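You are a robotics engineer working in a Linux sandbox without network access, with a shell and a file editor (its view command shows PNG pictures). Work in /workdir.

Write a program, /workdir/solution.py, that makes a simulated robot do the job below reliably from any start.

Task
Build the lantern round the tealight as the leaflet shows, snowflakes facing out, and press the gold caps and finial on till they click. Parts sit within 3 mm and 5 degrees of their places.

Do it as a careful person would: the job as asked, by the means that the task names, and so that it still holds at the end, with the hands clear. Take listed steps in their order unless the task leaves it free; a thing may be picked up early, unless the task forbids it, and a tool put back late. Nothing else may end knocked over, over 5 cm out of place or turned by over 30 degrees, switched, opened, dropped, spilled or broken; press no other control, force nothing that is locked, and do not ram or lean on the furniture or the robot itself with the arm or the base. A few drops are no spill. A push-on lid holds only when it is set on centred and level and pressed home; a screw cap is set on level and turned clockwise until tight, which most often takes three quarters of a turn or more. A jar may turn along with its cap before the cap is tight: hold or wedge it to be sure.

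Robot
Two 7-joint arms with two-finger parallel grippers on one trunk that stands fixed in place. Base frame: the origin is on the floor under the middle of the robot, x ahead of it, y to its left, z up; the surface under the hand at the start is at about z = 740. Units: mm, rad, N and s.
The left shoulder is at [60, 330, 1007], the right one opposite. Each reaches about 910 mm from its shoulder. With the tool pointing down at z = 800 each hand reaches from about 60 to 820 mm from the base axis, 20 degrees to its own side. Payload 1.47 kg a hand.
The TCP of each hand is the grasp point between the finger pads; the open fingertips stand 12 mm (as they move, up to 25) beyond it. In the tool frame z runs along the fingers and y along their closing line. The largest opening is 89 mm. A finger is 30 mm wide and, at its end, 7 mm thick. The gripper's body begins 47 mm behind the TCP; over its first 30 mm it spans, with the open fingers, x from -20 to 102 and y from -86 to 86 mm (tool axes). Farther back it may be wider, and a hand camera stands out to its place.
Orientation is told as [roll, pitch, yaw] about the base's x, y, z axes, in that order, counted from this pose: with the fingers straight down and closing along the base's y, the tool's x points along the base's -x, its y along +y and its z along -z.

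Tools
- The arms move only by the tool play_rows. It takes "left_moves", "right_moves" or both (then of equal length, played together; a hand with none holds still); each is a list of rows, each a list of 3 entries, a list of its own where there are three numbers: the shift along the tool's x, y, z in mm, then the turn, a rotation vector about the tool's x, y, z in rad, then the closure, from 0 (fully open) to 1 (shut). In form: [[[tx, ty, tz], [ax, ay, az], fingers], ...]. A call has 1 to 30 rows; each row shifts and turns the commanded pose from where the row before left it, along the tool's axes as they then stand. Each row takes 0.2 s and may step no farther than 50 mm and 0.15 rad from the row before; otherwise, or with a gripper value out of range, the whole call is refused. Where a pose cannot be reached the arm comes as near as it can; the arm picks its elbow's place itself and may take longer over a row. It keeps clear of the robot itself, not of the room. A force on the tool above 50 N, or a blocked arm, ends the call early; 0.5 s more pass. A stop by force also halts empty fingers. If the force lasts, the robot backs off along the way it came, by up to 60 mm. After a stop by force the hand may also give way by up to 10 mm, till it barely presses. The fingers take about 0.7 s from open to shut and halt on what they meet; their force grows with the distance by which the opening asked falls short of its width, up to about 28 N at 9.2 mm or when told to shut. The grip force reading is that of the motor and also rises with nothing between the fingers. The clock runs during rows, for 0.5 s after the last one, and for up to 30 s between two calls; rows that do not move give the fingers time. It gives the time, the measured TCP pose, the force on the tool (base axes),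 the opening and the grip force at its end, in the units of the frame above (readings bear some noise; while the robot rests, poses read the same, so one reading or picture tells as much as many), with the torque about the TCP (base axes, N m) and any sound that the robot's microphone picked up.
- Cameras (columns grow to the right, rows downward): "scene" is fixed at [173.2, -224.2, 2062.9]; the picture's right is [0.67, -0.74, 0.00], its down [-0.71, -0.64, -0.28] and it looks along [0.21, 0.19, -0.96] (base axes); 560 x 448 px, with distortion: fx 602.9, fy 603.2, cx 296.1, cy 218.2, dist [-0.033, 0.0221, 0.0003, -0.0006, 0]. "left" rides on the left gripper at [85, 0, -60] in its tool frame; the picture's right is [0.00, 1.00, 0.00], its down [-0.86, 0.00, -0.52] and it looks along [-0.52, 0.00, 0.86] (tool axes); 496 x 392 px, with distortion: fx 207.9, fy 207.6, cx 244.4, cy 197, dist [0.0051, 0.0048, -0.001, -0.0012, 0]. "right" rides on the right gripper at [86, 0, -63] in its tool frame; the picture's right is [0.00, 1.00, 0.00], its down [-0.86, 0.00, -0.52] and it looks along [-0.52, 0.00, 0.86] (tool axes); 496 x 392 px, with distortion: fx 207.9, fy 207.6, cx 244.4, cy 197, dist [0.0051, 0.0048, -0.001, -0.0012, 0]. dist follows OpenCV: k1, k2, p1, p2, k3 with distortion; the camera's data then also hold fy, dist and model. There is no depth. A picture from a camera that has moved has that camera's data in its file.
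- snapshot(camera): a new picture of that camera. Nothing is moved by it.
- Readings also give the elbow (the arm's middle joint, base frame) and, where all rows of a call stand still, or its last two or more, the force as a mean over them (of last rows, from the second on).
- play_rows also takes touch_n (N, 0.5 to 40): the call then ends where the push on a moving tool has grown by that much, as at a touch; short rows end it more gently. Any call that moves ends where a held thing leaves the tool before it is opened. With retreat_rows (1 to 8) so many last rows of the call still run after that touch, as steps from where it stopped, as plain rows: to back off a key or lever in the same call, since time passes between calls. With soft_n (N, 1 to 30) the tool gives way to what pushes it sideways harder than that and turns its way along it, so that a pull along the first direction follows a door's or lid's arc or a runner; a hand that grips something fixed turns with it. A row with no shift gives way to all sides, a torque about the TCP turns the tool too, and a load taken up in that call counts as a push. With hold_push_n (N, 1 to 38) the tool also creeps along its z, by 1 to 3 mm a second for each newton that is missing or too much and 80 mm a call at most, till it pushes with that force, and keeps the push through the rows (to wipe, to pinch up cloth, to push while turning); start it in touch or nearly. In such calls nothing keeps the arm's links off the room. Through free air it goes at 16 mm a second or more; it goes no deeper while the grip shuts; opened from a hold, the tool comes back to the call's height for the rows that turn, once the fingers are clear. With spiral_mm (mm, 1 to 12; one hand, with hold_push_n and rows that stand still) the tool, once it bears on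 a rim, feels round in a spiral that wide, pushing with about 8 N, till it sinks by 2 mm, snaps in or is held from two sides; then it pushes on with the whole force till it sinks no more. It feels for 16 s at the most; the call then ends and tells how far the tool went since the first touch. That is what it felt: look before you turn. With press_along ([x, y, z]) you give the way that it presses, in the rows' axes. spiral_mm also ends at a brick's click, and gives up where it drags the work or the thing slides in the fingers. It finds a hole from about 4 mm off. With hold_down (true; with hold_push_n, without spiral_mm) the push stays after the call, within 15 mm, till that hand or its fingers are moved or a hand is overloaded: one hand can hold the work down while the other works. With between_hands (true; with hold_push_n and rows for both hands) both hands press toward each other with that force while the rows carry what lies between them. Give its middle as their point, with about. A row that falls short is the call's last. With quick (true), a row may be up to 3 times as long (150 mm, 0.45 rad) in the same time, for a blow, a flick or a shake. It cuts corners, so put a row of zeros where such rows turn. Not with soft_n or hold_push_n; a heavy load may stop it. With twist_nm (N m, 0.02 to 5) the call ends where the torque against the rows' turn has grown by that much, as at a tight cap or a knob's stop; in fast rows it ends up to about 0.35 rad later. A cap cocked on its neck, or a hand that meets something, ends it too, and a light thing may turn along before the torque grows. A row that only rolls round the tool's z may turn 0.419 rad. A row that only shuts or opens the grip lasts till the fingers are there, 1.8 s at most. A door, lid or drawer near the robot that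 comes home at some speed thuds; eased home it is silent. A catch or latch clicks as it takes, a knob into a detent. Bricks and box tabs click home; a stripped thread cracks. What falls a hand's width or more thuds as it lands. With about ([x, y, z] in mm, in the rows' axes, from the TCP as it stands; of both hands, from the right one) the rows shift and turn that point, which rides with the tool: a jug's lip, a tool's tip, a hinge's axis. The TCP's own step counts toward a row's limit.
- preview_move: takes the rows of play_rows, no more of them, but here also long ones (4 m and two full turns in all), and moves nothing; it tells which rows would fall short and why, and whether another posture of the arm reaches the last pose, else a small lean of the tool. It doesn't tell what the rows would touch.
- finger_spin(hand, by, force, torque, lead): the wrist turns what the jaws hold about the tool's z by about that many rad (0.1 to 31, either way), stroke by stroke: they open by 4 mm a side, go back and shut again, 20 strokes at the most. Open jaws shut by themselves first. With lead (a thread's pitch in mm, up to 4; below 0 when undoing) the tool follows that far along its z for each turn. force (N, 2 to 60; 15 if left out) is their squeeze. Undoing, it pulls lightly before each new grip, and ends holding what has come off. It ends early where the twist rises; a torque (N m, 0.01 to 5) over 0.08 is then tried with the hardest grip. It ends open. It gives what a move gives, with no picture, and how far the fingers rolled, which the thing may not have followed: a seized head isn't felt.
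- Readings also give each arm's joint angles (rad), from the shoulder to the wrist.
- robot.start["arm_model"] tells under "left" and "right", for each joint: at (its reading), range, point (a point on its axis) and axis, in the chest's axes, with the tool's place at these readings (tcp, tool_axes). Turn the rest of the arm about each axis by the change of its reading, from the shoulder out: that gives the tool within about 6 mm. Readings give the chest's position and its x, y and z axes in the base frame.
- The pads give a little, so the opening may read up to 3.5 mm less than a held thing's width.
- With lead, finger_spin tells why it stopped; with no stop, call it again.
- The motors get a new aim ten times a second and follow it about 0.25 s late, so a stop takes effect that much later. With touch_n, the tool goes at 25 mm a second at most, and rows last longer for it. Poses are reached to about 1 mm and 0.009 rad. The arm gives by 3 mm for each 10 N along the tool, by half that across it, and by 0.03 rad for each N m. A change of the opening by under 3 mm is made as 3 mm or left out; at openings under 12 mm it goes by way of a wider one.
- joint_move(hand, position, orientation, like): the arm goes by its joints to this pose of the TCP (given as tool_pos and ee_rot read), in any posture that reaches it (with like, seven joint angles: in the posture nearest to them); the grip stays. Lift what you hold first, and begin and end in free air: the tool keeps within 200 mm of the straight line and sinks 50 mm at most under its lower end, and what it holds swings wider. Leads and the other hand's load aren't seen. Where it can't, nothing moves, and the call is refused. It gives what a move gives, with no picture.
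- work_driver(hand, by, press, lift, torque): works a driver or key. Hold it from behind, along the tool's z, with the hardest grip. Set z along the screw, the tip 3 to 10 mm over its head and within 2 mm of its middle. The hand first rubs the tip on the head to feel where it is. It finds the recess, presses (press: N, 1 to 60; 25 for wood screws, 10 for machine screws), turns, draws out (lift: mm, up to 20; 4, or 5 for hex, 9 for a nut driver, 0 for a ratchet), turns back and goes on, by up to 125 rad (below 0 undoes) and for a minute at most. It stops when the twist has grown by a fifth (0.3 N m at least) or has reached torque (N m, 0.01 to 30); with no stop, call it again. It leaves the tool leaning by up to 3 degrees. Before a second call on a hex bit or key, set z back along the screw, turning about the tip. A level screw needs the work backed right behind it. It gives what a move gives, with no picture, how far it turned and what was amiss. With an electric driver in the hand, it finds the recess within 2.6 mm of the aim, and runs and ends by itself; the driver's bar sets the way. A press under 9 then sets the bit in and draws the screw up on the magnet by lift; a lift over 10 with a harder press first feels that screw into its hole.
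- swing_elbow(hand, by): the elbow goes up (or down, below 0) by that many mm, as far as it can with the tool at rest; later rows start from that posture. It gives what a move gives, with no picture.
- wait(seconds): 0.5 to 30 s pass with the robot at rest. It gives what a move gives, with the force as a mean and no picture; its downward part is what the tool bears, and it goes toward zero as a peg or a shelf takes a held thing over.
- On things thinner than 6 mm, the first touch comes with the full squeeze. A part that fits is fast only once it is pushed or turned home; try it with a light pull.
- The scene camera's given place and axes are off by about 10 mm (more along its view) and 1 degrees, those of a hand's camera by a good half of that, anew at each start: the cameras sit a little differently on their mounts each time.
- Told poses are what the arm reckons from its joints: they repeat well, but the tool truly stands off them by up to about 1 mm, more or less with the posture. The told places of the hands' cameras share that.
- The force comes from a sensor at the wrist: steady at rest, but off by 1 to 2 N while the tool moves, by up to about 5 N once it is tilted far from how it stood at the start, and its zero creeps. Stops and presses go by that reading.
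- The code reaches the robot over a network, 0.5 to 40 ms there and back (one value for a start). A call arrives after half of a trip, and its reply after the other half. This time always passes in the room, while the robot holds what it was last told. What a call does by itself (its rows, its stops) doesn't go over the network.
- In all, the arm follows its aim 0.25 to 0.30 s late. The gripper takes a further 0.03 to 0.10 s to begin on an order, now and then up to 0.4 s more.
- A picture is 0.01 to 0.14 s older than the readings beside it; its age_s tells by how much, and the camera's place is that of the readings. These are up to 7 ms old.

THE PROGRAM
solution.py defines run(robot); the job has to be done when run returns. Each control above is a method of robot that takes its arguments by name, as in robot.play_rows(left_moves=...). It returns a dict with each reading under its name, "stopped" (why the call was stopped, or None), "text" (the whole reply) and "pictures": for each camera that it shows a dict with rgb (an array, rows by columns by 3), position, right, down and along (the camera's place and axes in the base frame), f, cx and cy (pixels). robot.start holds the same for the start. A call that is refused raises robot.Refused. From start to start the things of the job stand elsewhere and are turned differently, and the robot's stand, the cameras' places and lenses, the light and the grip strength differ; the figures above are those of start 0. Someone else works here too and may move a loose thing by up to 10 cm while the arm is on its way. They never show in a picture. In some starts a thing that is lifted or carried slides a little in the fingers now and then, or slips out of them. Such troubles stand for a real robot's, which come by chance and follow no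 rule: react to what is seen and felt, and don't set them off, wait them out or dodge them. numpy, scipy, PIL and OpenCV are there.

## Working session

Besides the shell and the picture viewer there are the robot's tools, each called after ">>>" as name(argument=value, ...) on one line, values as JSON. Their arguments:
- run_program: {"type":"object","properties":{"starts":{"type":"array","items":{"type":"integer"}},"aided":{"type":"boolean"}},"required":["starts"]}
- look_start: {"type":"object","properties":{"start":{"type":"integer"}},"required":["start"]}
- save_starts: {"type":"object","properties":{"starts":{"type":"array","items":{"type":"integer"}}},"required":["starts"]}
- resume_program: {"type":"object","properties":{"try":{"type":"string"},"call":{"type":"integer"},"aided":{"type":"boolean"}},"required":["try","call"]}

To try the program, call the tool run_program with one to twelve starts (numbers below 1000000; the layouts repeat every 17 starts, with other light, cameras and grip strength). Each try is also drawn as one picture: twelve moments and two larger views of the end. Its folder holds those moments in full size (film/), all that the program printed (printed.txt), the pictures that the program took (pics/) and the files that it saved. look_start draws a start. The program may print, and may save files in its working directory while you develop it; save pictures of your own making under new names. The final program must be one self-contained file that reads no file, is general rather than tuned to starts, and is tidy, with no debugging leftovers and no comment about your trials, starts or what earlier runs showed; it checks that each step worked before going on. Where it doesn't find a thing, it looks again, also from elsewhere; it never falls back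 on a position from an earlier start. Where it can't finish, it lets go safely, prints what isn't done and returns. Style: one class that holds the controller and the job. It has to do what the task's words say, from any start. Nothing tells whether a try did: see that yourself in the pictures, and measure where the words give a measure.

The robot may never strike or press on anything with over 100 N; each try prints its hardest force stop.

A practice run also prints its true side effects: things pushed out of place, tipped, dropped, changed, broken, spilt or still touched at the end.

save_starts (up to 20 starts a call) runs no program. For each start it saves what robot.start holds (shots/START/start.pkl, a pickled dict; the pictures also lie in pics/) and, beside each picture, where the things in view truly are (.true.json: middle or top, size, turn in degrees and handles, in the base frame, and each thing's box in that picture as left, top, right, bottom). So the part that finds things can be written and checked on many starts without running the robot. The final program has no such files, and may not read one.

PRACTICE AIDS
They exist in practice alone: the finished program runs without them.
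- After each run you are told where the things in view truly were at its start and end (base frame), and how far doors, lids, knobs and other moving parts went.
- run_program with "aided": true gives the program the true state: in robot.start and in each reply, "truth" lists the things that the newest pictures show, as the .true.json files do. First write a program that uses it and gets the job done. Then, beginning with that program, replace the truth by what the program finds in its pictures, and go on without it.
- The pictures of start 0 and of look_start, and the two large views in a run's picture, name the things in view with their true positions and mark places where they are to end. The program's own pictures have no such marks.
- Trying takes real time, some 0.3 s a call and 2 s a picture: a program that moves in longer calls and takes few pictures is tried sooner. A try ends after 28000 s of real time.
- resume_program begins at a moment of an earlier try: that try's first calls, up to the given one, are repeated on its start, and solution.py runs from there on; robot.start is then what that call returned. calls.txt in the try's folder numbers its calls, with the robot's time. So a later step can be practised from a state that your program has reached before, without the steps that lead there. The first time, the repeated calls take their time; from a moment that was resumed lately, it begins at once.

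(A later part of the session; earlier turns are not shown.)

```bash
cd /workdir; cat src/00_head.py src/10_geometry.py src/30_arm.py src/40_shapes.py
```

```text
"""Builds the snowflake lantern round its tealight with two arms.

Lengths are in mm, angles in rad and forces in N. A pose is a 4 x 4 matrix, and
so is a box: its columns are its three half edges and its middle.
"""
from contextlib import suppress
from itertools import product
from types import SimpleNamespace as Record

import cv2
import numpy as np
from numpy.linalg import inv, norm
from scipy.ndimage import gaussian_filter, gaussian_filter1d, map_coordinates
from scipy.sparse.csgraph import dijkstra
from scipy.spatial import ConvexHull
from scipy.spatial.transform import Rotation

TABLE_HEIGHT = 740.0
MAT_THICKNESS = 8.0
MAT_HALF = (170.0, 340.0)
LEAFLET_LEAN = 0.52
FAR = 690.0                                 # a base beyond this has its far wall barely in reach
WIDEST = 88.8                               # opening of a gripper
SPARE = 14.0                                # how much wider than a part the fingers come in
BACK = 50.0                                 # how far they come in along a straight line
LIFT = 30.0                                 # how far a part is first lifted straight up
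HOVER = 18.0                                # how far over its entry a part is looked at
CELL = 2.5                                  # grid of the colour maps
HIDDEN, OTHER, BLUE, WOOD, GOLD, GREEN, GREY, LIGHT = range(8)
EYE = np.eye(4)
DOWN = np.diag([-1.0, 1.0, -1.0, 1.0])      # the tool at roll, pitch and yaw of zero


class Trouble(Exception):
    """A step did not work out."""


# ---------------------------------------------------------------- geometry

def pose(place=(0, 0, 0), turn=(0, 0, 0)):
    """Poses from places and rotation vectors."""
    place, turn = np.broadcast_arrays(np.asarray(place, float), np.asarray(turn, float))
    result = np.tile(EYE, place.shape[:-1] + (1, 1))
    turns = Rotation.from_rotvec(turn.reshape(-1, 3).copy()).as_matrix()
    result[..., :3, :3] = turns.reshape(place.shape + (3,))
    result[..., :3, 3] = place
    return result


def up(height):
    return pose(np.multiply.outer(height, (0, 0, 1)))


def yawed(angle):
    return pose(turn=np.multiply.outer(angle, (0, 0, 1)))


def pitched(angle):
    return pose(turn=np.multiply.outer(angle, (0, 1, 0)))


def round_about(count):
    """That many even turns about z."""
    return yawed(np.arange(count) * 2 * np.pi / count)


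def turn_of(frame):
    """The rotation vectors of poses."""
    turns = Rotation.from_matrix(frame[..., :3, :3].reshape(-1, 3, 3))
    return turns.as_rotvec().reshape(frame.shape[:-2] + (3,))


def apply(frame, points):
    return points @ frame[:3, :3].T + frame[:3, 3]


def unit(vectors):
    return vectors / np.maximum(norm(vectors, axis=-1, keepdims=True), 1e-9)


def apart(first, second):
    """Distance and angle between poses."""
    step = inv(first) @ second
    return norm(step[..., :3, 3], axis=-1), norm(turn_of(step), axis=-1)


def between(first, second, count):
    """Poses in that many even steps from the first (left out) to the second."""
    step = inv(first) @ second
    shares = np.arange(1, count + 1)[:, None] / count
    return first @ pose(shares * step[:3, 3], shares * turn_of(step))


def box(x, y, z, margin=0.0):
    """A box from its span along each axis; a lone number is half a span about zero."""
    spans = np.array([(-s, s) if np.isscalar(s) else sorted(s) for s in (x, y, z)], float)
    result = np.diag([*((spans[:, 1] - spans[:, 0]) / 2 + margin), 1.0])
    result[:3, 3] = spans.mean(1)
    return result


def grown(boxes, margin):
    result = np.array(boxes, float)
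    result[..., :3, :3] *= 1 + margin / norm(result[..., :3, :3], axis=-2, keepdims=True)
    return result


def beam(start, end, half):
    """Boxes of square section between points."""
    along = (end - start) / 2
    side = unit(np.cross(along, (0.31, 0.93, 0.2)))
    result = np.tile(EYE, along.shape[:-1] + (1, 1))
    columns = half * side, half * unit(np.cross(along, side)), along, start + along
    result[..., :3, :] = np.stack(columns, -1)
    return result


def box_gaps(first, second, enough):
    """Gaps between pairs of boxes along their best separating axes, exact up to what is enough."""
    edges = np.concatenate([first[:, :3, :3], second[:, :3, :3]], 2)
    span = np.concatenate([edges, (first - second)[:, :3, 3:]], 2)

    def widest(axes, pairs):
        lengths = np.sqrt((axes * axes) @ np.ones(3))
        return ((abs(axes @ span[pairs]) @ (-1, -1, -1, -1, -1, -1, 1.0) - 1e-6) / (lengths + 1e-9)).max(1)

    edges = edges.swapaxes(1, 2)
    gaps = widest(edges, slice(None))
    near = np.flatnonzero(gaps < enough)
    crossed = np.cross(edges[near, :3, None], edges[near, None, 3:]).reshape(-1, 9, 3)
    gaps[near] = np.maximum(gaps[near], widest(crossed, near))
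    return gaps


def clearance(moving, fixed, enough=15.0):
    """For each set of moving boxes, its least gap to the fixed ones (or to a set of its own)."""
    result = np.full(len(moving), float(enough))
    fixed = np.broadcast_to(fixed, (len(moving),) + fixed.shape[-3:])
    for at in range(0, len(moving), 200):
        a, b = moving[at:at + 200], fixed[at:at + 200]
        close = True
        for axis in range(3):
            reach_a, reach_b = (abs(boxes[..., axis, :3]).sum(-1) for boxes in (a, b))
            close &= (abs(a[:, :, None, axis, 3] - b[:, None, :, axis, 3])
                      < reach_a[:, :, None] + reach_b[:, None] + enough)
        n, i, j = np.nonzero(close)
        np.minimum.at(result, at + n, box_gaps(a[n, i], b[n, j], enough))
    return result


def lowest(boxes):
    """The height of the lowest corner in each set of boxes."""
    return (boxes[..., 2, 3] - abs(boxes[..., 2, :3]).sum(-1)).min(-1)


def within(points, boxes):
    """Which points lie in any of the boxes."""
    return np.any([(abs(apply(inv(block), points)) < 1).all(-1) for block in boxes], 0)


def box_planes(boxes):
    """The outward face planes of boxes."""
    rows = inv(boxes)[:, :3]
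    planes = np.concatenate([rows, -rows], 1) - (0, 0, 0, 1)
    return planes / norm(planes[..., :3], axis=-1, keepdims=True)


def blocked(points, eye, solids):
    """Which points lie in or behind any convex solid (given by its planes), seen from the eye."""
    near = solids[..., :3] @ points.T + solids[..., 3:] + 0.15
    far = (solids[..., :3] @ eye + solids[..., 3])[..., None] + 0.15
    crossing = near / np.where(abs(near - far) < 1e-9, 1e-9, near - far)
    enter = np.where(near > 0, np.where(far > 0, 2, crossing), 0).max(1)
    leave = np.where((near <= 0) & (far > 0), crossing, 1).min(1)
    return (enter < leave).any(0)


# ---------------------------------------------------------------- arm and gripper

def fingertip(opening):
    """How far the fingertips stand beyond the TCP; they swing on links 55 mm long."""
    return np.sqrt(55.0 ** 2 - (opening / 2 - 8.9) ** 2) - 30.0


def finger_boxes(opening):
    tip, half = fingertip(opening), opening / 2
    knuckle_y = np.interp(opening, (0, 18, 38, WIDEST), (52, 60, 68, 86))
    knuckle_z = np.interp(opening, (0, 18, 38, WIDEST), (-40, -42, -48, -68))
    boxes = [box(8, knuckle_y, (-80, knuckle_z + 10), 2)]
    for side in (-1, 1):
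        pad = side * half, side * (half + 7)
        boxes += [box(15, pad, (tip - 39, tip - 2)),
                  box(13, pad, (tip - 39, tip)),
                  box(11, (side * half, side * (half + 13)), (tip - 40, tip - 10)),
                  box(15, (side * half, side * (half + 19)), (-50, tip - 36)),
                  box(8, (side * half, side * (knuckle_y + half + 19) / 2),
                      (-60, (knuckle_z + tip - 20) / 2))]
    return np.array(boxes)


def hand_boxes(opening):
    """Fingers, body, camera and wrist in the tool frame, the larger pieces with a margin."""
    body = [box((-27, 33), 55, (-80, -47), 3), box((-33, 35), 55, (-120, -80), 3),
            box((-39, 38), 55, (-165, -120), 5), box((-59, -30), 19, (-123, -79), 5),
            box((68, 113), 22, (-103, -55), 7), box((30, 105), 16, (-135, -85), 7),
            box(45, 45, (-295, -165), 8)]
    return np.concatenate([finger_boxes(opening), body])


def make_arm(model, start):
    """An arm's joints as twists in the base frame."""
    chest = pose(start["chest position"])
    chest[:3, :3] = np.transpose(start["chest axes"])
    points = apply(chest, np.array(model["point"], float))
    axes = unit(np.array(model["axis"], float) @ chest[:3, :3].T)
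    twists = np.zeros((7, 4, 4))
    twists[:, :3, :3] = np.cross(axes[:, None], -np.eye(3))
    twists[:, :3, 3] = np.cross(points, axes)
    tool = pose(model["tcp"], Rotation.from_matrix(np.transpose(model["tool_axes"])).as_rotvec())
    low, high = np.transpose(model["range"])
    return Record(at=np.array(model["at"]), points=points, axes=axes, twists=twists,
                  tool=chest @ tool, low=low, high=high)


def forward(arm, joints):
    """Tool poses, and the joints' points and axes, for rows of joint angles."""
    angle = (joints - arm.at)[..., None, None]
    frames = EYE + np.sin(angle) * arm.twists + (1 - np.cos(angle)) * (arm.twists @ arm.twists)
    for i in range(1, 7):
        frames[:, i] = frames[:, i - 1] @ frames[:, i]
    points = (frames[..., :3, :3] @ arm.points[..., None])[..., 0] + frames[..., :3, 3]
    axes = (frames[..., :3, :3] @ arm.axes[..., None])[..., 0]
    return frames[:, 6] @ arm.tool, points, axes


def postures(arm, tools):
    """Joint angles with the elbow on top for tool poses, and how awkward each posture is."""
    bent = np.array([[0.0, 0.1, 0.0, 1.5, 0.0, 1.3, 0.0]])
    joints = np.repeat(bent, len(tools), 0)
    wrist = tools[:, :3, 3] - 247 * tools[:, :3, 2] - arm.points[0]
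    seed = forward(arm, bent)[0][0, :3, 3] - arm.points[0]
    bearing = np.arctan2(wrist[:, 1], wrist[:, 0]) - np.arctan2(seed[1], seed[0])
    joints[:, 0] = np.angle(np.exp(1j * bearing)) * arm.axes[0, 2]
    free, low = [0, 1, 3, 4, 5], np.maximum(arm.low + 0.1, (-9, -9, -9, 0.46, -9, -9, -9))
    missed = np.full(len(tools), np.inf)
    busy = np.flatnonzero(norm(wrist, axis=1) < 740)
    for _ in range(30):
        now, points, axes = forward(arm, joints[busy])
        goal, along = tools[busy], now[:, None, :3, 2]
        error = np.c_[(goal - now)[:, :3, 3], 250 * (goal - now)[:, :3, 2]]
        slope = np.concatenate([np.cross(axes, now[:, None, :3, 3] - points),
                                250 * np.cross(axes, along)], 2)[:, free]
        missed[busy] = norm(error, axis=1)
        normal = slope @ slope.swapaxes(1, 2) + np.eye(5) * (4 + 20 * missed[busy, None, None])
        step = np.linalg.solve(normal, slope @ error[..., None])[..., 0]
        joints[busy[:, None], free] += np.clip(step, -0.5, 0.5)
        joints = np.clip(joints, low, arm.high - 0.1)
        busy = busy[missed[busy] > 0.02]
    rest = inv(forward(arm, joints)[0]) @ tools
    joints[:, 6] = np.arctan2(rest[:, 1, 0], rest[:, 0, 0]) * (arm.axes[6] @ arm.tool[:3, 2])
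    strain = (np.maximum(0, 0.9 - joints[:, 3]) * 5 + np.maximum(0, 0.7 - joints[:, 5]) * 4
              + np.maximum(0, abs(joints[:, 6]) - 2.0) * 2
              + np.maximum(0, abs(joints[:, 4]) - 1.2) + np.maximum(0, joints[:, 3] - 2.6) * 4)
    fine = (missed < 0.3) & (joints[:, 5] > 0.25) & (abs(joints[:, 6]) < arm.high[6] - 0.35)
    return joints, np.where(fine, strain, np.inf)


def arm_boxes(arm, joints, carried):
    """Boxes of the links and of what the wrist carries, for rows of joint angles."""
    tools, points, _ = forward(arm, joints)
    elbow, wrist = points[:, 3], points[:, 5]
    links = [beam(points[:, 1], elbow, 65), beam(elbow, wrist + 45 * unit(wrist - elbow), 58)]
    return np.concatenate([tools[:, None] @ carried, np.stack(links, 1)], 1)


# ---------------------------------------------------------------- the parts

def lathe(profile, sides=24, at=(0, 0)):
    """Corners of a round solid, or with four sides a square one, from (half width, z) pairs."""
    angles = (np.arange(sides) + 0.5) * 2 * np.pi / sides
    ring = np.c_[np.cos(angles), np.sin(angles)] / np.cos(np.pi / sides) ** (1 if sides == 4 else 0.7)
    return np.array([(*(half * spoke + at), z) for half, z in profile for spoke in ring])


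def corners(block):
    return apply(block, np.array(list(product((-1.0, 1.0), repeat=3))))


def make_shape(solids, marks=(), spacing=4.0):
    """Points along the edges of convex solids, and along loops drawn on faces that look up."""
    edges, planes = [], []
    for points in solids:
        hull = ConvexHull(points)
        planes.append(np.unique(hull.equations.round(5), axis=0))
        for face, (ends, neighbours) in enumerate(zip(hull.simplices, hull.neighbors)):
            for corner, other in enumerate(neighbours):
                normals = hull.equations[[face, other], :3]
                if face < other and normals[0] @ normals[1] < 0.9999:
                    edges.append((*points[np.delete(ends, corner)], normals))
    for loop in marks:
        edges += [(a, b, np.array([(0, 0, 1.0), (0, 0, -1.0)]))
                  for a, b in zip(loop, np.roll(loop, 1, 0))]
    samples = []
    for a, b, normals in edges:
        count = max(1, round(norm(b - a) / spacing))
        samples += [(a + (b - a) * (i + 0.5) / count, unit(b - a), *normals) for i in range(count)]
    samples = np.array(samples)
    return Record(points=samples[:, 0], along=samples[:, 1], normals=samples[:, 2:], planes=planes,
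                  crease=(samples[:, 2] * samples[:, 3]).sum(1) < 0.75)


def make_grasps(width, spots, tilts, depths, sideways=(0,), flips=(0,), extra=0.0, frame=EYE):
    """Tool poses in a part's frame that pinch a spot along y (the part's, or that of a frame in it).

    The tool leans by a tilt (degrees) from straight down; the spot lies a depth behind the
    fingertips and so far sideways on the pads.
    """
    grasps = []
    for spot, tilt, depth, side, flip in product(spots, tilts, depths, sideways, flips):
        tool = (frame @ pose(spot) @ pitched(np.radians(tilt)) @ DOWN
                @ yawed(flip * np.pi) @ pose((-side, 0, depth - fingertip(width))))
        cost = extra + abs(tilt) / 30 + abs(side) / 8 + abs(spot[0]) / 30 + (max(depths) - depth) ** 1.5 / 5
        grasps.append(Record(tool=tool, width=width, cost=cost))
    return grasps


def endwise(length, depths):
    """Grasps of a round part by its two ends."""
    return make_grasps(length, [(0, 0, 0)], [0], depths, [0] + both(5, 10), (0, 1), 2,
                       up(length / 2) @ pose(turn=(np.pi / 2, 0, 0)))


def withdrawn(kind, tools, distance):
    """Tool poses that far out on the way to a part: straight above a small one, else back along the fingers."""
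    return up(distance) @ tools if kind.radius < 30 else tools @ up(-distance)


def probes(colours, inside, outside=(), turns=1):
    """Points that show one of the colours if a part is there, and points that should not."""
    result = []
    for points, weight in ((inside, 1.0), (outside, -0.8)):
        points = [apply(turn, np.array(point, float)) for point in points for turn in round_about(turns)]
        result += [(colours, point, weight / len(points)) for point in points]
    return result


def lying(middle, height, tilt=90, headings=12):
    """Poses of a part on its side, with a point of its axis that high over the origin."""
    return up(height) @ round_about(headings) @ pitched(np.radians(tilt)) @ up(-middle)


def both(*sizes):
    return [sign * size for size in sizes for sign in (1, -1)]


def make_kinds():
    """The kit. A part's frame has its origin in the middle of its foot and z up.

    entry: how far above its seat a part first meets what guides it; play: how far it may
    be off to the side there.
    """
    rods = list(product((46, -46), repeat=2))
    flips, anyhow = pitched([0, np.pi]), pose(turn=Rotation.create_group("I").as_rotvec())
    rib = np.vstack([lathe([(3.75, 0), (3.75, 92)], 4, (5.25, 5.25)), lathe([(3, 100)], 4, (6, 6))])
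    face, beside = (list(product((-32, 0, 32), y, (24, 48, 80))) for y in ([0], [-14, 14]))
    mat = Record(name="mat", shape=make_shape([corners(box(*MAT_HALF, (0, MAT_THICKNESS)))], [], 15),
                 boxes=[box(*MAT_HALF, (0, MAT_THICKNESS))])
    base = Record(
        name="base", colours=[WOOD], symmetry=round_about(4), rests=round_about(36)[:9],
        probes=probes([WOOD], [(54, 54, 16), (54, 0, 16), (34, 0, 16), (8, 8, 16)],
                      [(72, y, 16) for y in (-45, 0, 45)], 4),
        shape=make_shape([lathe([(61.5, 0), (61.5, 16)], 4)],
                         [lathe([(20, 22)]), lathe([(24, 22)])], 6),
        rods=make_shape([lathe([(2.5, 16), (2.5, 128), (1.3, 132)], 4, at) for at in rods], [], 4),
        boxes=[box(62, 62, (0, 16)), box(24, 24, (16, 22))]
        + [pose((x, y, 0)) @ box(2.5, 2.5, (16, 132)) for x, y in rods],
        grasps=make_grasps(5, [(x, 46, 112) for x in both(46)], [0] + both(15), [14], flips=(0, 1)))
    tealight = Record(
        name="tealight", colours=[LIGHT], symmetry=round_about(24), entry=6, play=0.9, seen=0.5, rests=EYE[None],
        probes=probes([LIGHT], [(13, 0, 16)], [(29, 0, 16)], 8) + probes([GOLD, WOOD], [(0, 0, 24)]),
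        shape=make_shape([lathe([(19, 0), (19, 16)], 48)]),
        boxes=[box(19, 19, (0, 16)), box(4, 4, (16, 34))], lookalikes=flips,
        grasps=make_grasps(38, [(0, 0, 12.5)], [0] + both(8, 16), [4.5, 3], [0] + both(6)))
    post = Record(
        name="post", colours=[GREY, LIGHT], symmetry=round_about(4), entry=116, play=1.5, seen=0.65, rests=round_about(12)[:3],
        probes=probes([GREY], [(5, 5, z) for z in (16, 48, 80)], [(20, 0, z) for z in (16, 48, 80)], 4),
        shape=make_shape([apply(turn, rib) for turn in round_about(4)] + [corners(box(4.5, 4.5, (0, 100)))],
                         [lathe([(2.9, 100)], 4)], 4),
        boxes=[box(9, 9, (0, 100))], stand=[box(2.5, 2.5, (0, 20))],
        lookalikes=(round_about(16)[:4, None] @ flips).reshape(-1, 4, 4),
        grasps=make_grasps(18, [(0, 0, 86)], [0] + both(15, 30, 45), [14])
        + make_grasps(18, [(0, 0, 80)], both(60, 75, 90), [12, 6])
        + make_grasps(18, [(0, 0, z) for z in (12, 30, 55, 88)], both(45, 70, 90, 110, 135), [6], extra=2))
    panel = Record(
        name="panel", colours=[GREEN, GREY, LIGHT], symmetry=EYE[None], entry=100, play=1.5, seen=0.6, rests=round_about(36)[:18],
        probes=probes([GREEN, GREY], face, beside) + probes([GREEN], face, beside),
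        shape=make_shape([corners(box(40, 1, (0, 100)))], [], 5),
        boxes=[box(40, 1, (0, 100))], stand=[box(30, 9.5, (0, 15))], lookalikes=pitched([0, np.pi / 2]), face=np.array(face, float),
        grasps=make_grasps(2, [(x, 0, 88) for x in [0] + both(14, 28)],
                           [0] + both(12, 24, 36, 48, 60, 75), [12], flips=(0, 1))
        + make_grasps(2, [(x, 0, 12) for x in both(25)], both(100, 135), [12], flips=(0, 1)))
    frame = Record(
        name="crown frame", colours=[WOOD], symmetry=round_about(4), entry=16, play=1.8, seen=0.65, rests=up(8) @ round_about(36)[:9],
        probes=probes([WOOD], [(52, y, 6) for y in (-30, 0, 30)] + [(54, 54, 6), (39, 0, 6)],
                      [(20, 20, 6), (20, 0, 6), (68, 40, 6), (68, -40, 6)], 4),
        shape=make_shape([lathe([(59, 0), (59, 6)], 4)],
                         [lathe([(33, 6)], 4)] + [lathe([(3.3, 6)], 4, at) for at in rods], 6),
        boxes=round_about(4) @ box(59, (33, 59), (0, 6)), stand=round_about(4) @ box(50, (42, 50), (-8, 0)),
        lookalikes=round_about(24)[:6],
        grasps=make_grasps(26, [(0, 46, 3)], [0] + both(10), [8, 2.2, 1.2], flips=(0, 1)))
    cap = Record(
        name="cap", colours=[GOLD], symmetry=round_about(24), entry=10, play=2, seen=0.6,
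        rests=[EYE, up(16) @ pitched(np.pi), *lying(8, 8)],
        probes=probes([GOLD], [(3, 0, 4)], [(22, 0, 4)], 8),
        shape=make_shape([lathe([(8, 0), (8, 10), (5.4, 16)])], [lathe([(3.7, 0)], 12)], 2.5),
        boxes=[box(8, 8, (0, 16))], lookalikes=anyhow,
        grasps=make_grasps(16, [(0, 0, 8)], [0] + both(7, 15, 23, 30), [5.5, 3.5, 1.5], [0] + both(3, 5, 7, 9, 11))
        + make_grasps(16, [(0, 0, 8)], both(45, 60, 75, 90, 105, 120, 150) + [180], [5.5, 4, 1.5], [0] + both(5, 10))
        + make_grasps(16, [(0, 0, 10)], [0] + both(7), [1], [0] + both(5, 10), extra=8) + endwise(16, [5.5, 3, 1.5]),
        presses=make_grasps(0, [(0, 0, 16)], [0], [0]) + make_grasps(0, [(0, 0, 16)], [10, 20, 30], [0], [-11])
        + make_grasps(0, [(0, 0, 16)], [-10, -20, -30], [0], [11]))
    roof = Record(
        name="roof", colours=[GREEN], symmetry=round_about(4), entry=6, play=2, seen=0.55, rests=round_about(24)[:6],
        probes=probes([GREEN], [(31, 31, 8), (25, 0, 16), (5, 0, 40)],
                      [(46, 20, 8), (46, -20, 8), (32, 0, 40)], 4),
        shape=make_shape([lathe([(37, 6), (37, 8.5), (12, 30)], 4), lathe([(11, 30), (11, 46)]),
                          lathe([(30.5, 0), (32.5, 6)], 4)]),
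        boxes=[box(37, 37, (0, 12)), box(28, 28, (12, 20)), box(18, 18, (20, 28)),
               box(11, 11, (28, 46)), box(2.5, 2.5, (46, 53))], lookalikes=anyhow,
        grasps=make_grasps(22, [(0, 0, 39)], [0] + both(10, 20), [7, 4.5], [0] + both(6)))
    finial = Record(
        name="finial", colours=[GOLD], symmetry=round_about(24), entry=7, play=1.5, seen=0.5,
        rests=[EYE, *lying(11, 9.9), *lying(11, 9.5, 108)],
        shape=make_shape([lathe([(9.8, 0), (10.1, 9), (9.2, 15), (1.9, 28)])], [], 2.5),
        boxes=[box(10, 10, (0, 16)), box(6, 6, (16, 28))], lookalikes=anyhow,
        grasps=make_grasps(20, [(0, 0, 9)], [0] + both(15, 30, 45, 60, 70, 80, 90, 100, 110, 125), [7, 5, 2.5],
                           [0] + both(5, 9)) + endwise(28, [5.5, 3.5]),
        presses=make_grasps(0, [(0, 0, 28)], [0] + both(6, 12, 18, 25), [0]))
    kinds = mat, base, tealight, post, panel, frame, cap, roof, finial
    for kind in kinds:
        kind.boxes = np.array(kind.boxes)
        kind.middle = (kind.shape.points.min(0) + kind.shape.points.max(0)) / 2
        kind.radius = norm(kind.shape.points - kind.middle, axis=1).max()
    for kind in kinds[1:]:
        kind.grasps = [grasp for grasp in kind.grasps if clearance(
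            (grasp.tool @ hand_boxes(grasp.width + 3))[None], kind.boxes, 1)[0] > 0.5]
        kind.tools = np.array([grasp.tool for grasp in kind.grasps])
        kind.costs = np.array([grasp.cost for grasp in kind.grasps])
        kind.widths = np.array([grasp.width for grasp in kind.grasps])
    return kinds


MAT, BASE, TEALIGHT, POST, PANEL, FRAME, CAP, ROOF, FINIAL = make_kinds()

# The leaflet's steps: a kind of part and its seats in the base's frame.
STEPS = [(TEALIGHT, [up(16)]),
         (POST, round_about(4) @ pose((46, 46, 16))),
         (PANEL, round_about(4) @ pose((0, 46, 16))),
         (FRAME, [up(116)]),
         (CAP, round_about(4) @ pose((46, 46, 122))),
         (ROOF, [up(116)]),
         (FINIAL, [up(162)])]
SEATS = {kind.name: seats for kind, seats in STEPS}
```

```bash
cd /workdir; cat src/50_vision.py src/60_control.py
```

```text
# ---------------------------------------------------------------- fitting shapes to pictures

def link(value, shift=0.0, turn=0.0):
    """A pose in a chain, which a fit may change by about that much along and about its axes."""
    sigma = np.r_[np.ones(3) * shift, np.ones(3) * turn]
    return Record(pose=value, prior=value, sigma=sigma, spread=sigma)


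def chained(chain):
    result = EYE
    for part in chain:
        result = result @ part.pose
    return result


def project(view, points):
    """Pixels of points given in the camera's frame."""
    x, y = (points[..., i] / np.maximum(points[..., 2], 1.0) for i in (0, 1))
    k1, k2, p1, p2, k3 = view.distortion
    r2 = np.minimum(x * x + y * y, 4.0)
    gain = 1 + r2 * (k1 + r2 * (k2 + r2 * k3))
    bent = (x * gain + 2 * p1 * x * y + p2 * (r2 + 2 * x * x),
            y * gain + 2 * p2 * x * y + p1 * (r2 + 2 * y * y))
    return np.stack(bent, -1) * view.focal + view.centre


def in_picture(view, pixels, rim=4):
    return ((pixels > rim) & (pixels < np.array(view.image.shape[1::-1]) - 1 - rim)).all(-1)


def sample(image, pixels):
    """An image's values at pixels, which come as rows by columns by two."""
    return cv2.remap(image, pixels.astype(np.float32), None, cv2.INTER_CUBIC,
                     borderMode=cv2.BORDER_REPLICATE)


def outline(view, shape, placed, covers):
    """The edge points of a shape that the view shows; covers are boxes in the camera's frame."""
    eye = inv(placed)[:3, 3]
    facing = (shape.normals * (eye - shape.points)[:, None]).sum(-1) > 0
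    shown = np.flatnonzero((facing[:, 0] != facing[:, 1]) | (facing.all(1) & shape.crease))
    for planes in shape.planes:
        shown = shown[~blocked(shape.points[shown], eye, planes[None])]
    points = apply(placed, shape.points[shown])
    keep = (points[:, 2] > 20) & in_picture(view, project(view, points))
    return shown[keep & ~blocked(points, np.zeros(3), box_planes(covers))]


def nearest_edges(view, pixels, normals, reach):
    """For each pixel, the offset along its normal to a clear edge, and that edge's contrast."""
    steps = np.arange(-reach - 2, reach + 2.01, 0.5)
    line = pixels[:, None] + steps[:, None] * normals[:, None]
    tangent = (normals[:, ::-1] * (1, -1))[:, None]
    profile = sum(sample(view.image, line + k * tangent) for k in (-1, 0, 1)).clip(0) / 3
    slopes = gaussian_filter1d(profile, 1.2, axis=1, order=1, mode="nearest")
    level = gaussian_filter1d(profile, 2.5, axis=1, mode="nearest")
    slope = norm(slopes, axis=2)
    contrast = norm(slopes / (level + 0.004) ** 0.55, axis=2)[:, 1:-1]
    peak = ((slope[:, 1:-1] >= slope[:, :-2]) & (slope[:, 1:-1] > slope[:, 2:])
            & (abs(steps[1:-1]) <= reach))
    score = peak * contrast * np.exp(-0.5 * (steps[1:-1] / (0.8 * reach)) ** 2)
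    rows, best = np.arange(len(pixels)), score.argmax(1)
    a, b, c = (slope[rows, best + k] for k in (0, 1, 2))
    offset = steps[best + 1] + 0.25 * (a - c) / np.minimum(a - 2 * b + c, -1e-9)
    return offset, (peak * contrast)[rows, best]


def edge_equations(sight, free, reach):
    """Edge offsets of one sight, their weights, and their slopes against the free links."""
    view, shape, placed = sight.view, sight.shape, chained(sight.chain)
    shown = outline(view, shape, placed, sight.covers)
    slopes = np.zeros((len(shown), len(free), 6))
    if not len(shown):
        return np.zeros(0), np.zeros(0), slopes
    points = apply(placed, shape.points[shown])
    pixels = project(view, points)
    ahead = project(view, points + 0.1 * shape.along[shown] @ placed[:3, :3].T)
    normals = unit(ahead - pixels)[:, ::-1] * (1, -1)
    offset, contrast = nearest_edges(view, pixels, normals, reach)
    pull = np.stack([((project(view, points + 0.01 * axis) - pixels) * normals).sum(1) / 0.01
                     for axis in np.eye(3)], 1)
    frame = EYE
    for part in sight.chain:
        frame = frame @ part.pose
        if id(part) in free:
            local = pull @ frame[:3, :3]
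            slopes[:, list(free).index(id(part))] = (
                np.c_[local, np.cross(apply(inv(frame), points), local)] * part.sigma)
    return offset, np.clip((contrast - 0.015) / 0.04, 0, 1), slopes


def fit(sights, reaches=(6, 4, 3, 2, 2)):
    """Moves the links of the sights' chains till the shapes' edges lie on the pictures' edges.

    Each sight is told its support: for each shown edge point, whether an edge is there.
    """
    free = {id(part): part for sight in sights for part in sight.chain if part.sigma.any()}
    for reach in reaches:
        equations = [edge_equations(sight, free, reach) for sight in sights]
        offset, weight, slopes = (np.concatenate(column) for column in zip(*equations))
        slopes = slopes.reshape(len(offset), 6 * len(free))
        moved = np.array([inv(part.prior) @ part.pose for part in free.values()])
        sigma = np.array([part.sigma for part in free.values()])
        moved = (np.c_[moved[:, :3, 3], turn_of(moved)] / np.maximum(sigma, 1e-9)) * (sigma > 0)
        step = np.zeros(slopes.shape[1])
        for scale in reach / np.array([1.5, 2.5, 4, 5, 5]):
            robust = weight / (1 + ((offset - slopes @ step) / scale) ** 2) ** 2 / 0.6 ** 2
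            normal = slopes.T @ (slopes * robust[:, None]) + np.eye(len(step))
            step = np.linalg.solve(normal, slopes.T @ (robust * offset) - moved.ravel())
        for part, change in zip(free.values(), step.reshape(-1, 6) * sigma):
            part.pose = part.pose @ pose(change[:3], change[3:])
    for part, spread in zip(free.values(), np.sqrt(np.diag(inv(normal))).reshape(-1, 6) * sigma):
        part.spread = spread
    for sight, (offset, weight, slopes) in zip(sights, equations):
        miss = offset - slopes.reshape(len(offset), len(step)) @ step
        sight.support = (weight > 0) & (abs(miss) < 0.8)


def world_chain(view, play=0.5):
    """The links from a view's camera to the base frame; the told pose may be a little off."""
    return [view.hand.camera, link(EYE, play, play / 250), link(inv(view.tool))]


def support(sights):
    """The share of the shown edge points at which the pictures have an edge."""
    found = np.concatenate([sight.support for sight in sights])
    return found.sum() / (len(found) + 4)


# ---------------------------------------------------------------- colours

def table_colour(views):
    """The colour of the bright, plain table top in these views."""
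    pixels = np.concatenate([view.image[:230:3, ::3].reshape(-1, 3) for view in views])
    logs = np.log(pixels + 1e-3)
    level = logs.mean(1)
    plain = abs(logs - level[:, None]).max(1) < 0.3
    return np.median(pixels[plain & (level > np.percentile(level, 60))], 0)


def colours_of(view):
    """A colour class for each pixel; those behind the robot are hidden."""
    if view.colours is None:
        red, green, blue = cv2.split(cv2.GaussianBlur(view.image, (0, 0), 0.7) / view.hand.white + 0.004)
        warm, cold = np.log(red / green), np.log(blue / green)
        plain = (abs(warm) < 0.2) & (abs(cold) < 0.2)
        classes = np.select(
            [plain & (green > 0.58), plain, (warm < -0.25) & (cold > 0.28), warm < -0.35,
             (warm > 0.05) & (cold < -0.85), (warm > 0.12) & (cold < -0.25)],
            [LIGHT, GREY, BLUE, GREEN, GOLD, WOOD], OTHER).astype(np.uint8)
        rows, columns = np.mgrid[2:classes.shape[0]:4, 2:classes.shape[1]:4]
        rays = np.c_[(np.c_[columns.ravel(), rows.ravel()] - view.centre) / view.focal, np.ones(rows.size)]
        bodies = box_planes(chained(world_chain(view)) @ view.bodies)
        hidden = blocked(400 * rays, np.zeros(3), bodies).reshape(rows.shape).astype(np.uint8)
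        hidden = cv2.resize(cv2.dilate(hidden, None), classes.shape[::-1], interpolation=cv2.INTER_NEAREST)
        view.colours = np.where(hidden, HIDDEN, classes).astype(np.uint8)
    return view.colours


def silhouette(view, boxes):
    """Which pixels of a view these boxes cover."""
    mask = np.zeros(view.image.shape[:2], np.uint8)
    steps = np.array(list(product(np.linspace(-1, 1, 9), repeat=3)))
    for block in chained(world_chain(view)) @ boxes:
        points = apply(block, steps)
        points = points[points[:, 2] > 10]
        if len(points):
            pixels = (points[:, :2] / points[:, 2:] * view.focal + view.centre).round()
            cv2.fillConvexPoly(mask, cv2.convexHull(np.int32(pixels)), 1)
    return mask > 0


def votes(views, points, doubt=0.5):
    """For each colour class and each of a grid of points, the share of the views that see it there."""
    counts = np.zeros((8,) + points.shape[:2], np.float32)
    for view in views:
        seen = apply(chained(world_chain(view)), points)
        pixels = np.where(seen[..., 2:] > 20, project(view, seen), -9).astype(np.float32)
        classes = cv2.remap(colours_of(view), pixels, None, cv2.INTER_NEAREST, borderValue=HIDDEN)
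        counts += classes == np.arange(8)[:, None, None]
    return counts / (counts[1:].sum(0) + doubt)


def gold_overlap(sights):
    """How well a round part's silhouettes and the gold around them cover each other."""
    common = either = 0
    for sight in sights:
        pixels = project(sight.view, apply(chained(sight.chain), sight.shape.points))
        colours = colours_of(sight.view)
        inside = np.zeros(colours.shape, np.uint8)
        cv2.fillConvexPoly(inside, cv2.convexHull(np.int32(pixels * 16)), 1, shift=4)
        around = cv2.dilate(inside, None, iterations=6) > 0
        common += (inside & (colours == GOLD)).sum()
        either += (around & (colours != HIDDEN) & ((inside > 0) | (colours == GOLD))).sum()
    return common / (either + 1)


class ColourMaps(dict):
    """Colour votes over a level rectangle, worked out for each height that is asked for."""

    def __init__(self, views, middle, half, doubt=0.5):
        self.views, self.doubt = views, doubt
        axes = [np.arange(m - h, m + h, CELL) for m, h in zip(middle, half)]
        self.grid = np.stack(np.meshgrid(*axes, [0.0], indexing="ij"), -1)[:, :, 0]

    def __missing__(self, height):
        self[height] = votes(self.views, self.grid + (0, 0, height), self.doubt)
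        return self[height]

    def patches(self, mask):
        """Area, pose and half sizes of the rectangle round each patch of a mask."""
        found = []
        for contour in cv2.findContours(mask.astype(np.uint8), cv2.RETR_EXTERNAL, cv2.CHAIN_APPROX_NONE)[0]:
            middle, sizes, angle = cv2.minAreaRect(np.float32(self.grid[contour[:, 0, 1], contour[:, 0, 0], :2]))
            quarters = round(angle / 90)
            found.append((cv2.contourArea(contour) * CELL ** 2,
                          pose((*middle, 0)) @ yawed(np.radians(angle - 90 * quarters)),
                          np.roll(sizes, quarters) / 2))
        return sorted(found, key=lambda patch: -patch[0])

    def strays(self, kind, table, solid, count):
        """Poses, turned anyhow, in which a part agrees best with the colours outside the solid boxes."""
        chance = np.random.default_rng(0)
        volume = np.dstack([self[table + height][kind.colours].sum(0) for height in range(0, 200, 4)])
        corner, cell = self.grid[0, 0] + (0, 0, table), np.array([CELL, CELL, 4])
        places = corner + np.argwhere(volume > 0.5) * cell
        free = ~within(places, solid)
        volume[tuple(np.argwhere(volume > 0.5)[~free].T)] = 0.3
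        inside, around = (np.concatenate([apply(block, chance.uniform(-share, share, (400, 3))) for block in boxes])
                          for boxes, share in ((kind.boxes, 0.75), (grown(kind.boxes, 11), 1)))
        around = around[~within(around, grown(kind.boxes, 4))]
        points = np.concatenate([chance.choice(inside, 60), chance.choice(around, 60)]) - kind.middle

        def scores(poses):
            at = ((poses[:, :3, :3] @ points.T + poses[:, :3, 3:]).transpose(1, 0, 2) - corner[:, None, None])
            values = map_coordinates(volume, at / cell[:, None, None], order=1)
            sunk = np.maximum(0, -at[2, :, :60]).mean(1)
            return values[:, :60].mean(1) - 0.8 * values[:, 60:].mean(1) - sunk / 10

        if not free.any():
            return []
        poses = pose(chance.choice(places[free], 30000), Rotation.random(30000, random_state=0).as_rotvec())
        poses = poses[scores(poses).argsort()[-150:]]
        for spread in np.geomspace(8, 1, 14):
            steps = chance.normal(size=(2, len(poses), 20, 3)) * spread * (np.arange(20) > 0)[:, None]
            tried = poses[:, None] @ pose(steps[0], steps[1] / 40)
            best = scores(tried.reshape(-1, 4, 4)).reshape(-1, 20)
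            poses, best = tried[np.arange(len(poses)), best.argmax(1)], best.max(1)
        found = []
        while len(found) < count and best.max() > 0.15:
            near = np.flatnonzero(norm(poses[:, :3, 3] - poses[best.argmax(), :3, 3], axis=1) < 25)
            found.append((poses[near[best[near].argsort()[:-7:-1]]] @ pose(-kind.middle), best.max()))
            best[near] = 0
        return found

    def peaks(self, kind, rests, ground, count, spacing, allowed=True):
        """Where a part's probes agree best with the colours: the three best poses there, and a score."""
        scores = np.zeros((len(rests),) + self.grid.shape[:2], np.float32)
        for (score, rest), (colours, point, weight) in product(zip(scores, rests), kind.probes):
            x, y, z = apply(rest, point)
            layer = self[4 * round((ground + z) / 4)][colours].sum(0)
            score += weight * cv2.warpAffine(
                layer, np.float32([[1, 0, -y / CELL], [0, 1, -x / CELL]]), layer.shape[::-1])
        scores = gaussian_filter(scores, (0, 1, 1))
        best, found = scores.max(0) * allowed, []
        while len(found) < count and best.max() > 0.1:
            at = np.unravel_index(best.argmax(), best.shape)
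            likely = rests[scores[:, at[0], at[1]].argsort()[:-4:-1]]
            found.append((pose(self.grid[at] + (0, 0, ground)) @ likely, best[at]))
            best[norm(self.grid - self.grid[at], axis=2) < spacing] = 0
        return found


class LanternBuilder:
    """The controller and the job."""

    def __init__(self, robot):
        self.robot = robot
        self.state = robot.start
        self.hands = [self.make_hand(name) for name in ("left", "right")]
        self.parts = []
        self.base = None
        self.mat = None
        self.clutter = []
        self.last_seen = None
        self.clicks = 0
        self.failed_grasps = []
        self.holders = np.zeros((0, 4, 4))
        self.furnish([box((250, 1000), 700, (TABLE_HEIGHT, TABLE_HEIGHT + 160))])

    def furnish(self, boxes, height=TABLE_HEIGHT):
        """Sets what the arms keep clear of: the table, the robot's stand and these boxes."""
        stand = [pose(hand.arm.points[0]) @ box(90, 90, (-400, -100)) for hand in self.hands]
        self.furniture = np.array([box((150, 1300), 900, (height - 60, height))] + stand + boxes)

    def make_hand(self, name):
        hand = Record(name=name, arm=make_arm(self.state["arm_model"][name], self.state),
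                      part=None, hold=None, width=None)
        hand.rest = pose((290, 440 * np.sign(hand.arm.points[0, 1]), 1090)) @ yawed(np.pi) @ DOWN
        hand.parked = arm_boxes(hand.arm, postures(hand.arm, hand.rest[None])[0], hand_boxes(WIDEST))[0]
        hand.aim = self.tool(hand)
        hand.closure = max(0.0, 1 - self.reading(hand, "grip_width") / WIDEST)
        picture = self.state["pictures"][name]
        camera = pose(picture["position"])
        camera[:3, :3] = Rotation.from_matrix(
            np.transpose([picture[axis] for axis in ("right", "down", "along")])).as_matrix()
        hand.camera = link(inv(camera) @ hand.aim, 8.0, 0.015)
        return hand

    # ------------------------------------------------------------ readings and surroundings

    def reading(self, hand, name):
        return np.array(self.state[f"{hand.name}_{name}"], float)

    def tool(self, hand):
        turn = Rotation.from_euler("xyz", self.reading(hand, "ee_rot")).as_rotvec()
        return pose(self.reading(hand, "tool_pos"), turn) @ DOWN

    def other(self, hand):
        return self.hands[hand is self.hands[0]]

    def carried(self, hand, load=True):
        """Boxes of a hand and of what it holds, in its tool frame."""
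        boxes = hand_boxes(float(self.reading(hand, "grip_width")))
        return np.concatenate([boxes, hand.hold @ hand.part.kind.boxes]) if hand.part and load else boxes

    def body(self, hand, load=True):
        """Boxes of an arm as it stands."""
        joints = self.reading(hand, "joint angles")[None]
        return arm_boxes(hand.arm, joints, self.carried(hand, load))[0]

    def things(self, without=(), furniture=True):
        """Boxes of the furniture and of the parts that no hand holds."""
        left_out = [id(part) for part in (*without, *(hand.part for hand in self.hands))]
        boxes = [part.pose @ part.kind.boxes for part in self.parts if id(part) not in left_out]
        return np.concatenate([self.furniture[:len(self.furniture) * furniture], self.holders] + boxes)

    # ------------------------------------------------------------ moving

    def move(self, hand, path, stride=45.0, **guard):
        """Goes through poses along straight lines; tells whether nothing stopped it.

        Rows are relative, so the hand's aim is kept in step with what the readings tell.
        """
        poses = [hand.aim]
        for goal in path:
            distance, angle = apart(poses[-1], goal)
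            poses += list(between(poses[-1], goal, int(max(distance / stride, angle / 0.145)) + 1))
        steps = inv(poses[:-1]) @ poses[1:]
        rows = [[step[:3, 3].tolist(), turn_of(step).tolist(), hand.closure] for step in steps]
        for at in range(0, len(rows), 30):
            self.state = self.robot.play_rows(**{f"{hand.name}_moves": rows[at:at + 30]}, **guard)
            self.clicks += "snap" in str(self.state.get("heard"))
            if self.state["stopped"]:
                hand.aim = self.tool(hand)
                if "as was asked" in self.state["stopped"]:
                    line = np.concatenate([between(a, b, 12) for a, b in zip(poses, poses[1:])])
                    hand.aim = line[apart(hand.aim, line)[0].argmin()]
                self.check_grip(hand)
                return False
        hand.aim, miss = path[-1], inv(path[-1]) @ self.tool(hand)
        if norm(miss[:3, 3]) < 6 and norm(self.reading(hand, "wrist_force")) < 6:
            trust = min(0.9, 0.45 + norm(steps[:, :3, 3], axis=1).sum() / 200)
            hand.aim = hand.aim @ pose(trust * miss[:3, 3], trust * turn_of(miss))
        self.check_grip(hand)
        return True

    def check_grip(self, hand):
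        """Raises Trouble if a part has left the fingers."""
        part = hand.part
        if part and self.reading(hand, "grip_width") < max(0.5 * hand.width, 0.7):
            self.lose(part)
            raise Trouble(f"the {part.kind.name} slipped out of the fingers")

    def set_fingers(self, hand, opening):
        hand.closure = float(np.clip(1 - opening / WIDEST, 0, 1))
        self.move(hand, [hand.aim] * 2)
        return float(self.reading(hand, "grip_width"))

    def settle(self, hand, goal, point=np.zeros(3), within=0.45):
        """Aims at a pose again till a point of the tool reads where that pose has it."""
        for _ in range(4):
            error = apply(goal, point) - apply(self.tool(hand), point)
            if norm(error * (1, 1, 0.4)) < within:
                break
            self.move(hand, [goal])

    def leg(self, hand, first, second, carried, fixed):
        """Tool poses along a straight line in joint space, if that keeps clear of things."""
        count = int(abs(second - first) @ (700, 600, 500, 600, 300, 350, 130) / 14) + 2
        joints = np.linspace(first, second, count)
        boxes = arm_boxes(hand.arm, joints, carried)
        gaps = clearance(boxes, fixed)
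        tools = forward(hand.arm, joints)[0]
        distance, angle = apart(tools[:-1], tools[1:])
        way = np.r_[0, np.cumsum(np.maximum(distance, angle * 300))]
        needed = np.minimum(gaps[0] + 0.1 * way, gaps[-1] + 0.1 * (way[-1] - way)) - 1.0
        if (gaps < np.minimum(needed, 12)).any():
            return None
        marks = np.linspace(0, way[-1], int(way[-1] / 41) + 2)[1:]
        shares = np.interp(marks, way, np.linspace(0, 1, count))[:, None]
        return list(forward(hand.arm, first + shares * (second - first))[0])

    def way_out(self, hand, tool, carried, fixed):
        """Tool poses along a straight line from a narrow place toward free air."""
        steps, ways = np.arange(0, 150, 10), []
        for line in (up(steps) @ tool, tool @ up(-steps)):
            gaps = clearance(line[:, None] @ carried, fixed, 13)
            passable = np.isfinite(postures(hand.arm, line)[1]) & (gaps > min(gaps[0] - 1, 3))
            last = np.where(np.cumprod(passable), gaps.round(), -np.inf).argmax()
            ways.append((-gaps[last].round(), last, list(line[:last + 1])))
        return min(ways, key=lambda way: way[:2])[2]

    def route(self, hand, goal):
        """Tool poses from here to the goal, with as much room as can be had for a part to slide in the fingers."""
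        carried = self.carried(hand)
        for sag in (12, 6) if hand.part else ():
            with suppress(Trouble):
                lower = inv(goal) @ up(-sag) @ goal @ hand.hold @ hand.part.kind.boxes
                return self.find_way(hand, goal, np.concatenate([carried, lower]))
        return self.find_way(hand, goal, carried)

    def find_way(self, hand, goal, carried):
        """Tool poses from here to the goal, by way of higher and nearer ones where needed."""
        fixed = np.concatenate([self.things(), grown(self.body(self.other(hand)), 10)])
        shoulder = hand.arm.points[0]
        leaving, arriving = (self.way_out(hand, end, carried, fixed) for end in (hand.aim, goal))
        stops = [leaving[-1], arriving[-1]]
        for end in stops[:2]:
            inward = unit((shoulder - end[:3, 3]) * (1, 1, 0))
            stops += [pose(inward * nearer + (0, 0, higher)) @ end for higher, nearer in
                      ((35, 0), (70, 0), (130, 0), (40, 25), (90, 40), (170, 70), (230, 140))]
            stops += [end @ up(-70), up(60) @ end @ up(-90)]
        stops += [pose((380, y * np.sign(shoulder[1]), 1100)) @ yawed(yaw) @ DOWN
                  for y in (100, 350) for yaw in (np.pi - 1.5, np.pi, np.pi + 1.5)]
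        joints, strain = postures(hand.arm, np.array(stops))
        now = self.reading(hand, "joint angles")
        if not np.isfinite(strain[1]):
            raise Trouble(f"a pose is out of the {hand.name} arm's reach")
        if apart(forward(hand.arm, joints[:1])[0][0], stops[0])[0] > 1:
            joints[0] = now
        joints[0, 6] += 2 * np.pi * np.round((now[6] - joints[0, 6]) / (2 * np.pi))
        gaps = clearance(arm_boxes(hand.arm, joints, carried), fixed)
        joints = joints[(np.arange(len(stops)) < 2) | (np.isfinite(strain) & (gaps > 8))]
        lengths = norm((joints[:, None] - joints) * (6, 6, 4, 5, 3, 3, 2), axis=2) + 0.6
        legs = {}
        while True:
            before = dijkstra(lengths, indices=0, return_predecessors=True)[1]
            if before[1] < 0:
                raise Trouble(f"no clear way for the {hand.name} arm")
            path, at = [], 1
            while at:
                pair = before[at], at
                if pair not in legs:
                    legs[pair] = self.leg(hand, joints[pair[0]], joints[at], carried, fixed)
                if legs[pair] is None:
                    lengths[pair] = np.inf
                    break
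                path, at = legs[pair] + legs[pair][-1:] + path, pair[0]
            else:
                return leaving[1:] + path[:-1] + arriving[::-1]

    def travel(self, hand, goal):
        """Goes to a pose through free air."""
        for _ in range(3):
            self.raise_elbow(hand)
            try:
                path = self.route(hand, goal)
            except Trouble:
                if not self.park(self.other(hand)):
                    raise
                path = self.route(hand, goal)
            if not self.move(hand, path + [goal]):
                raise Trouble(f"the {hand.name} arm was stopped: {self.state['stopped']}")
            distance, angle = apart(self.tool(hand), goal)
            if distance < 6 and angle < 0.04:
                return
            hand.aim = self.tool(hand)
        raise Trouble(f"the {hand.name} arm does not get to its pose")

    def raise_elbow(self, hand):
        """Brings the elbow back on top, as the planned postures have it."""
        joints = postures(hand.arm, hand.aim[None])[0]
        sunk = forward(hand.arm, joints)[1][0, 3, 2] - self.reading(hand, "elbow")[2]
        if sunk > 12 and clearance(self.body(hand)[None], self.things())[0] > 10:
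            self.state = self.robot.swing_elbow(hand=hand.name, by=float(sunk) + 20)

    def park(self, hand):
        """Takes an empty hand out of the way, after the other if that hems it in; tells whether it had to move."""
        if hand.part or apart(hand.aim, hand.rest)[0] < 10:
            return False
        try:
            path = self.route(hand, hand.rest)
        except Trouble:
            other = self.other(hand)
            self.move(other, self.route(other, other.rest))
            path = self.route(hand, hand.rest)
        self.move(hand, path)
        return True

    def make_room(self, hand, tools):
        """Parks the other hand if it is near where this one is going to work."""
        tools = np.concatenate([tools, tools @ up(-BACK)])
        boxes = arm_boxes(hand.arm, postures(hand.arm, tools)[0], self.carried(hand))
        if clearance(boxes, self.body(self.other(hand)), 40).min() < 35:
            self.park(self.other(hand))
```

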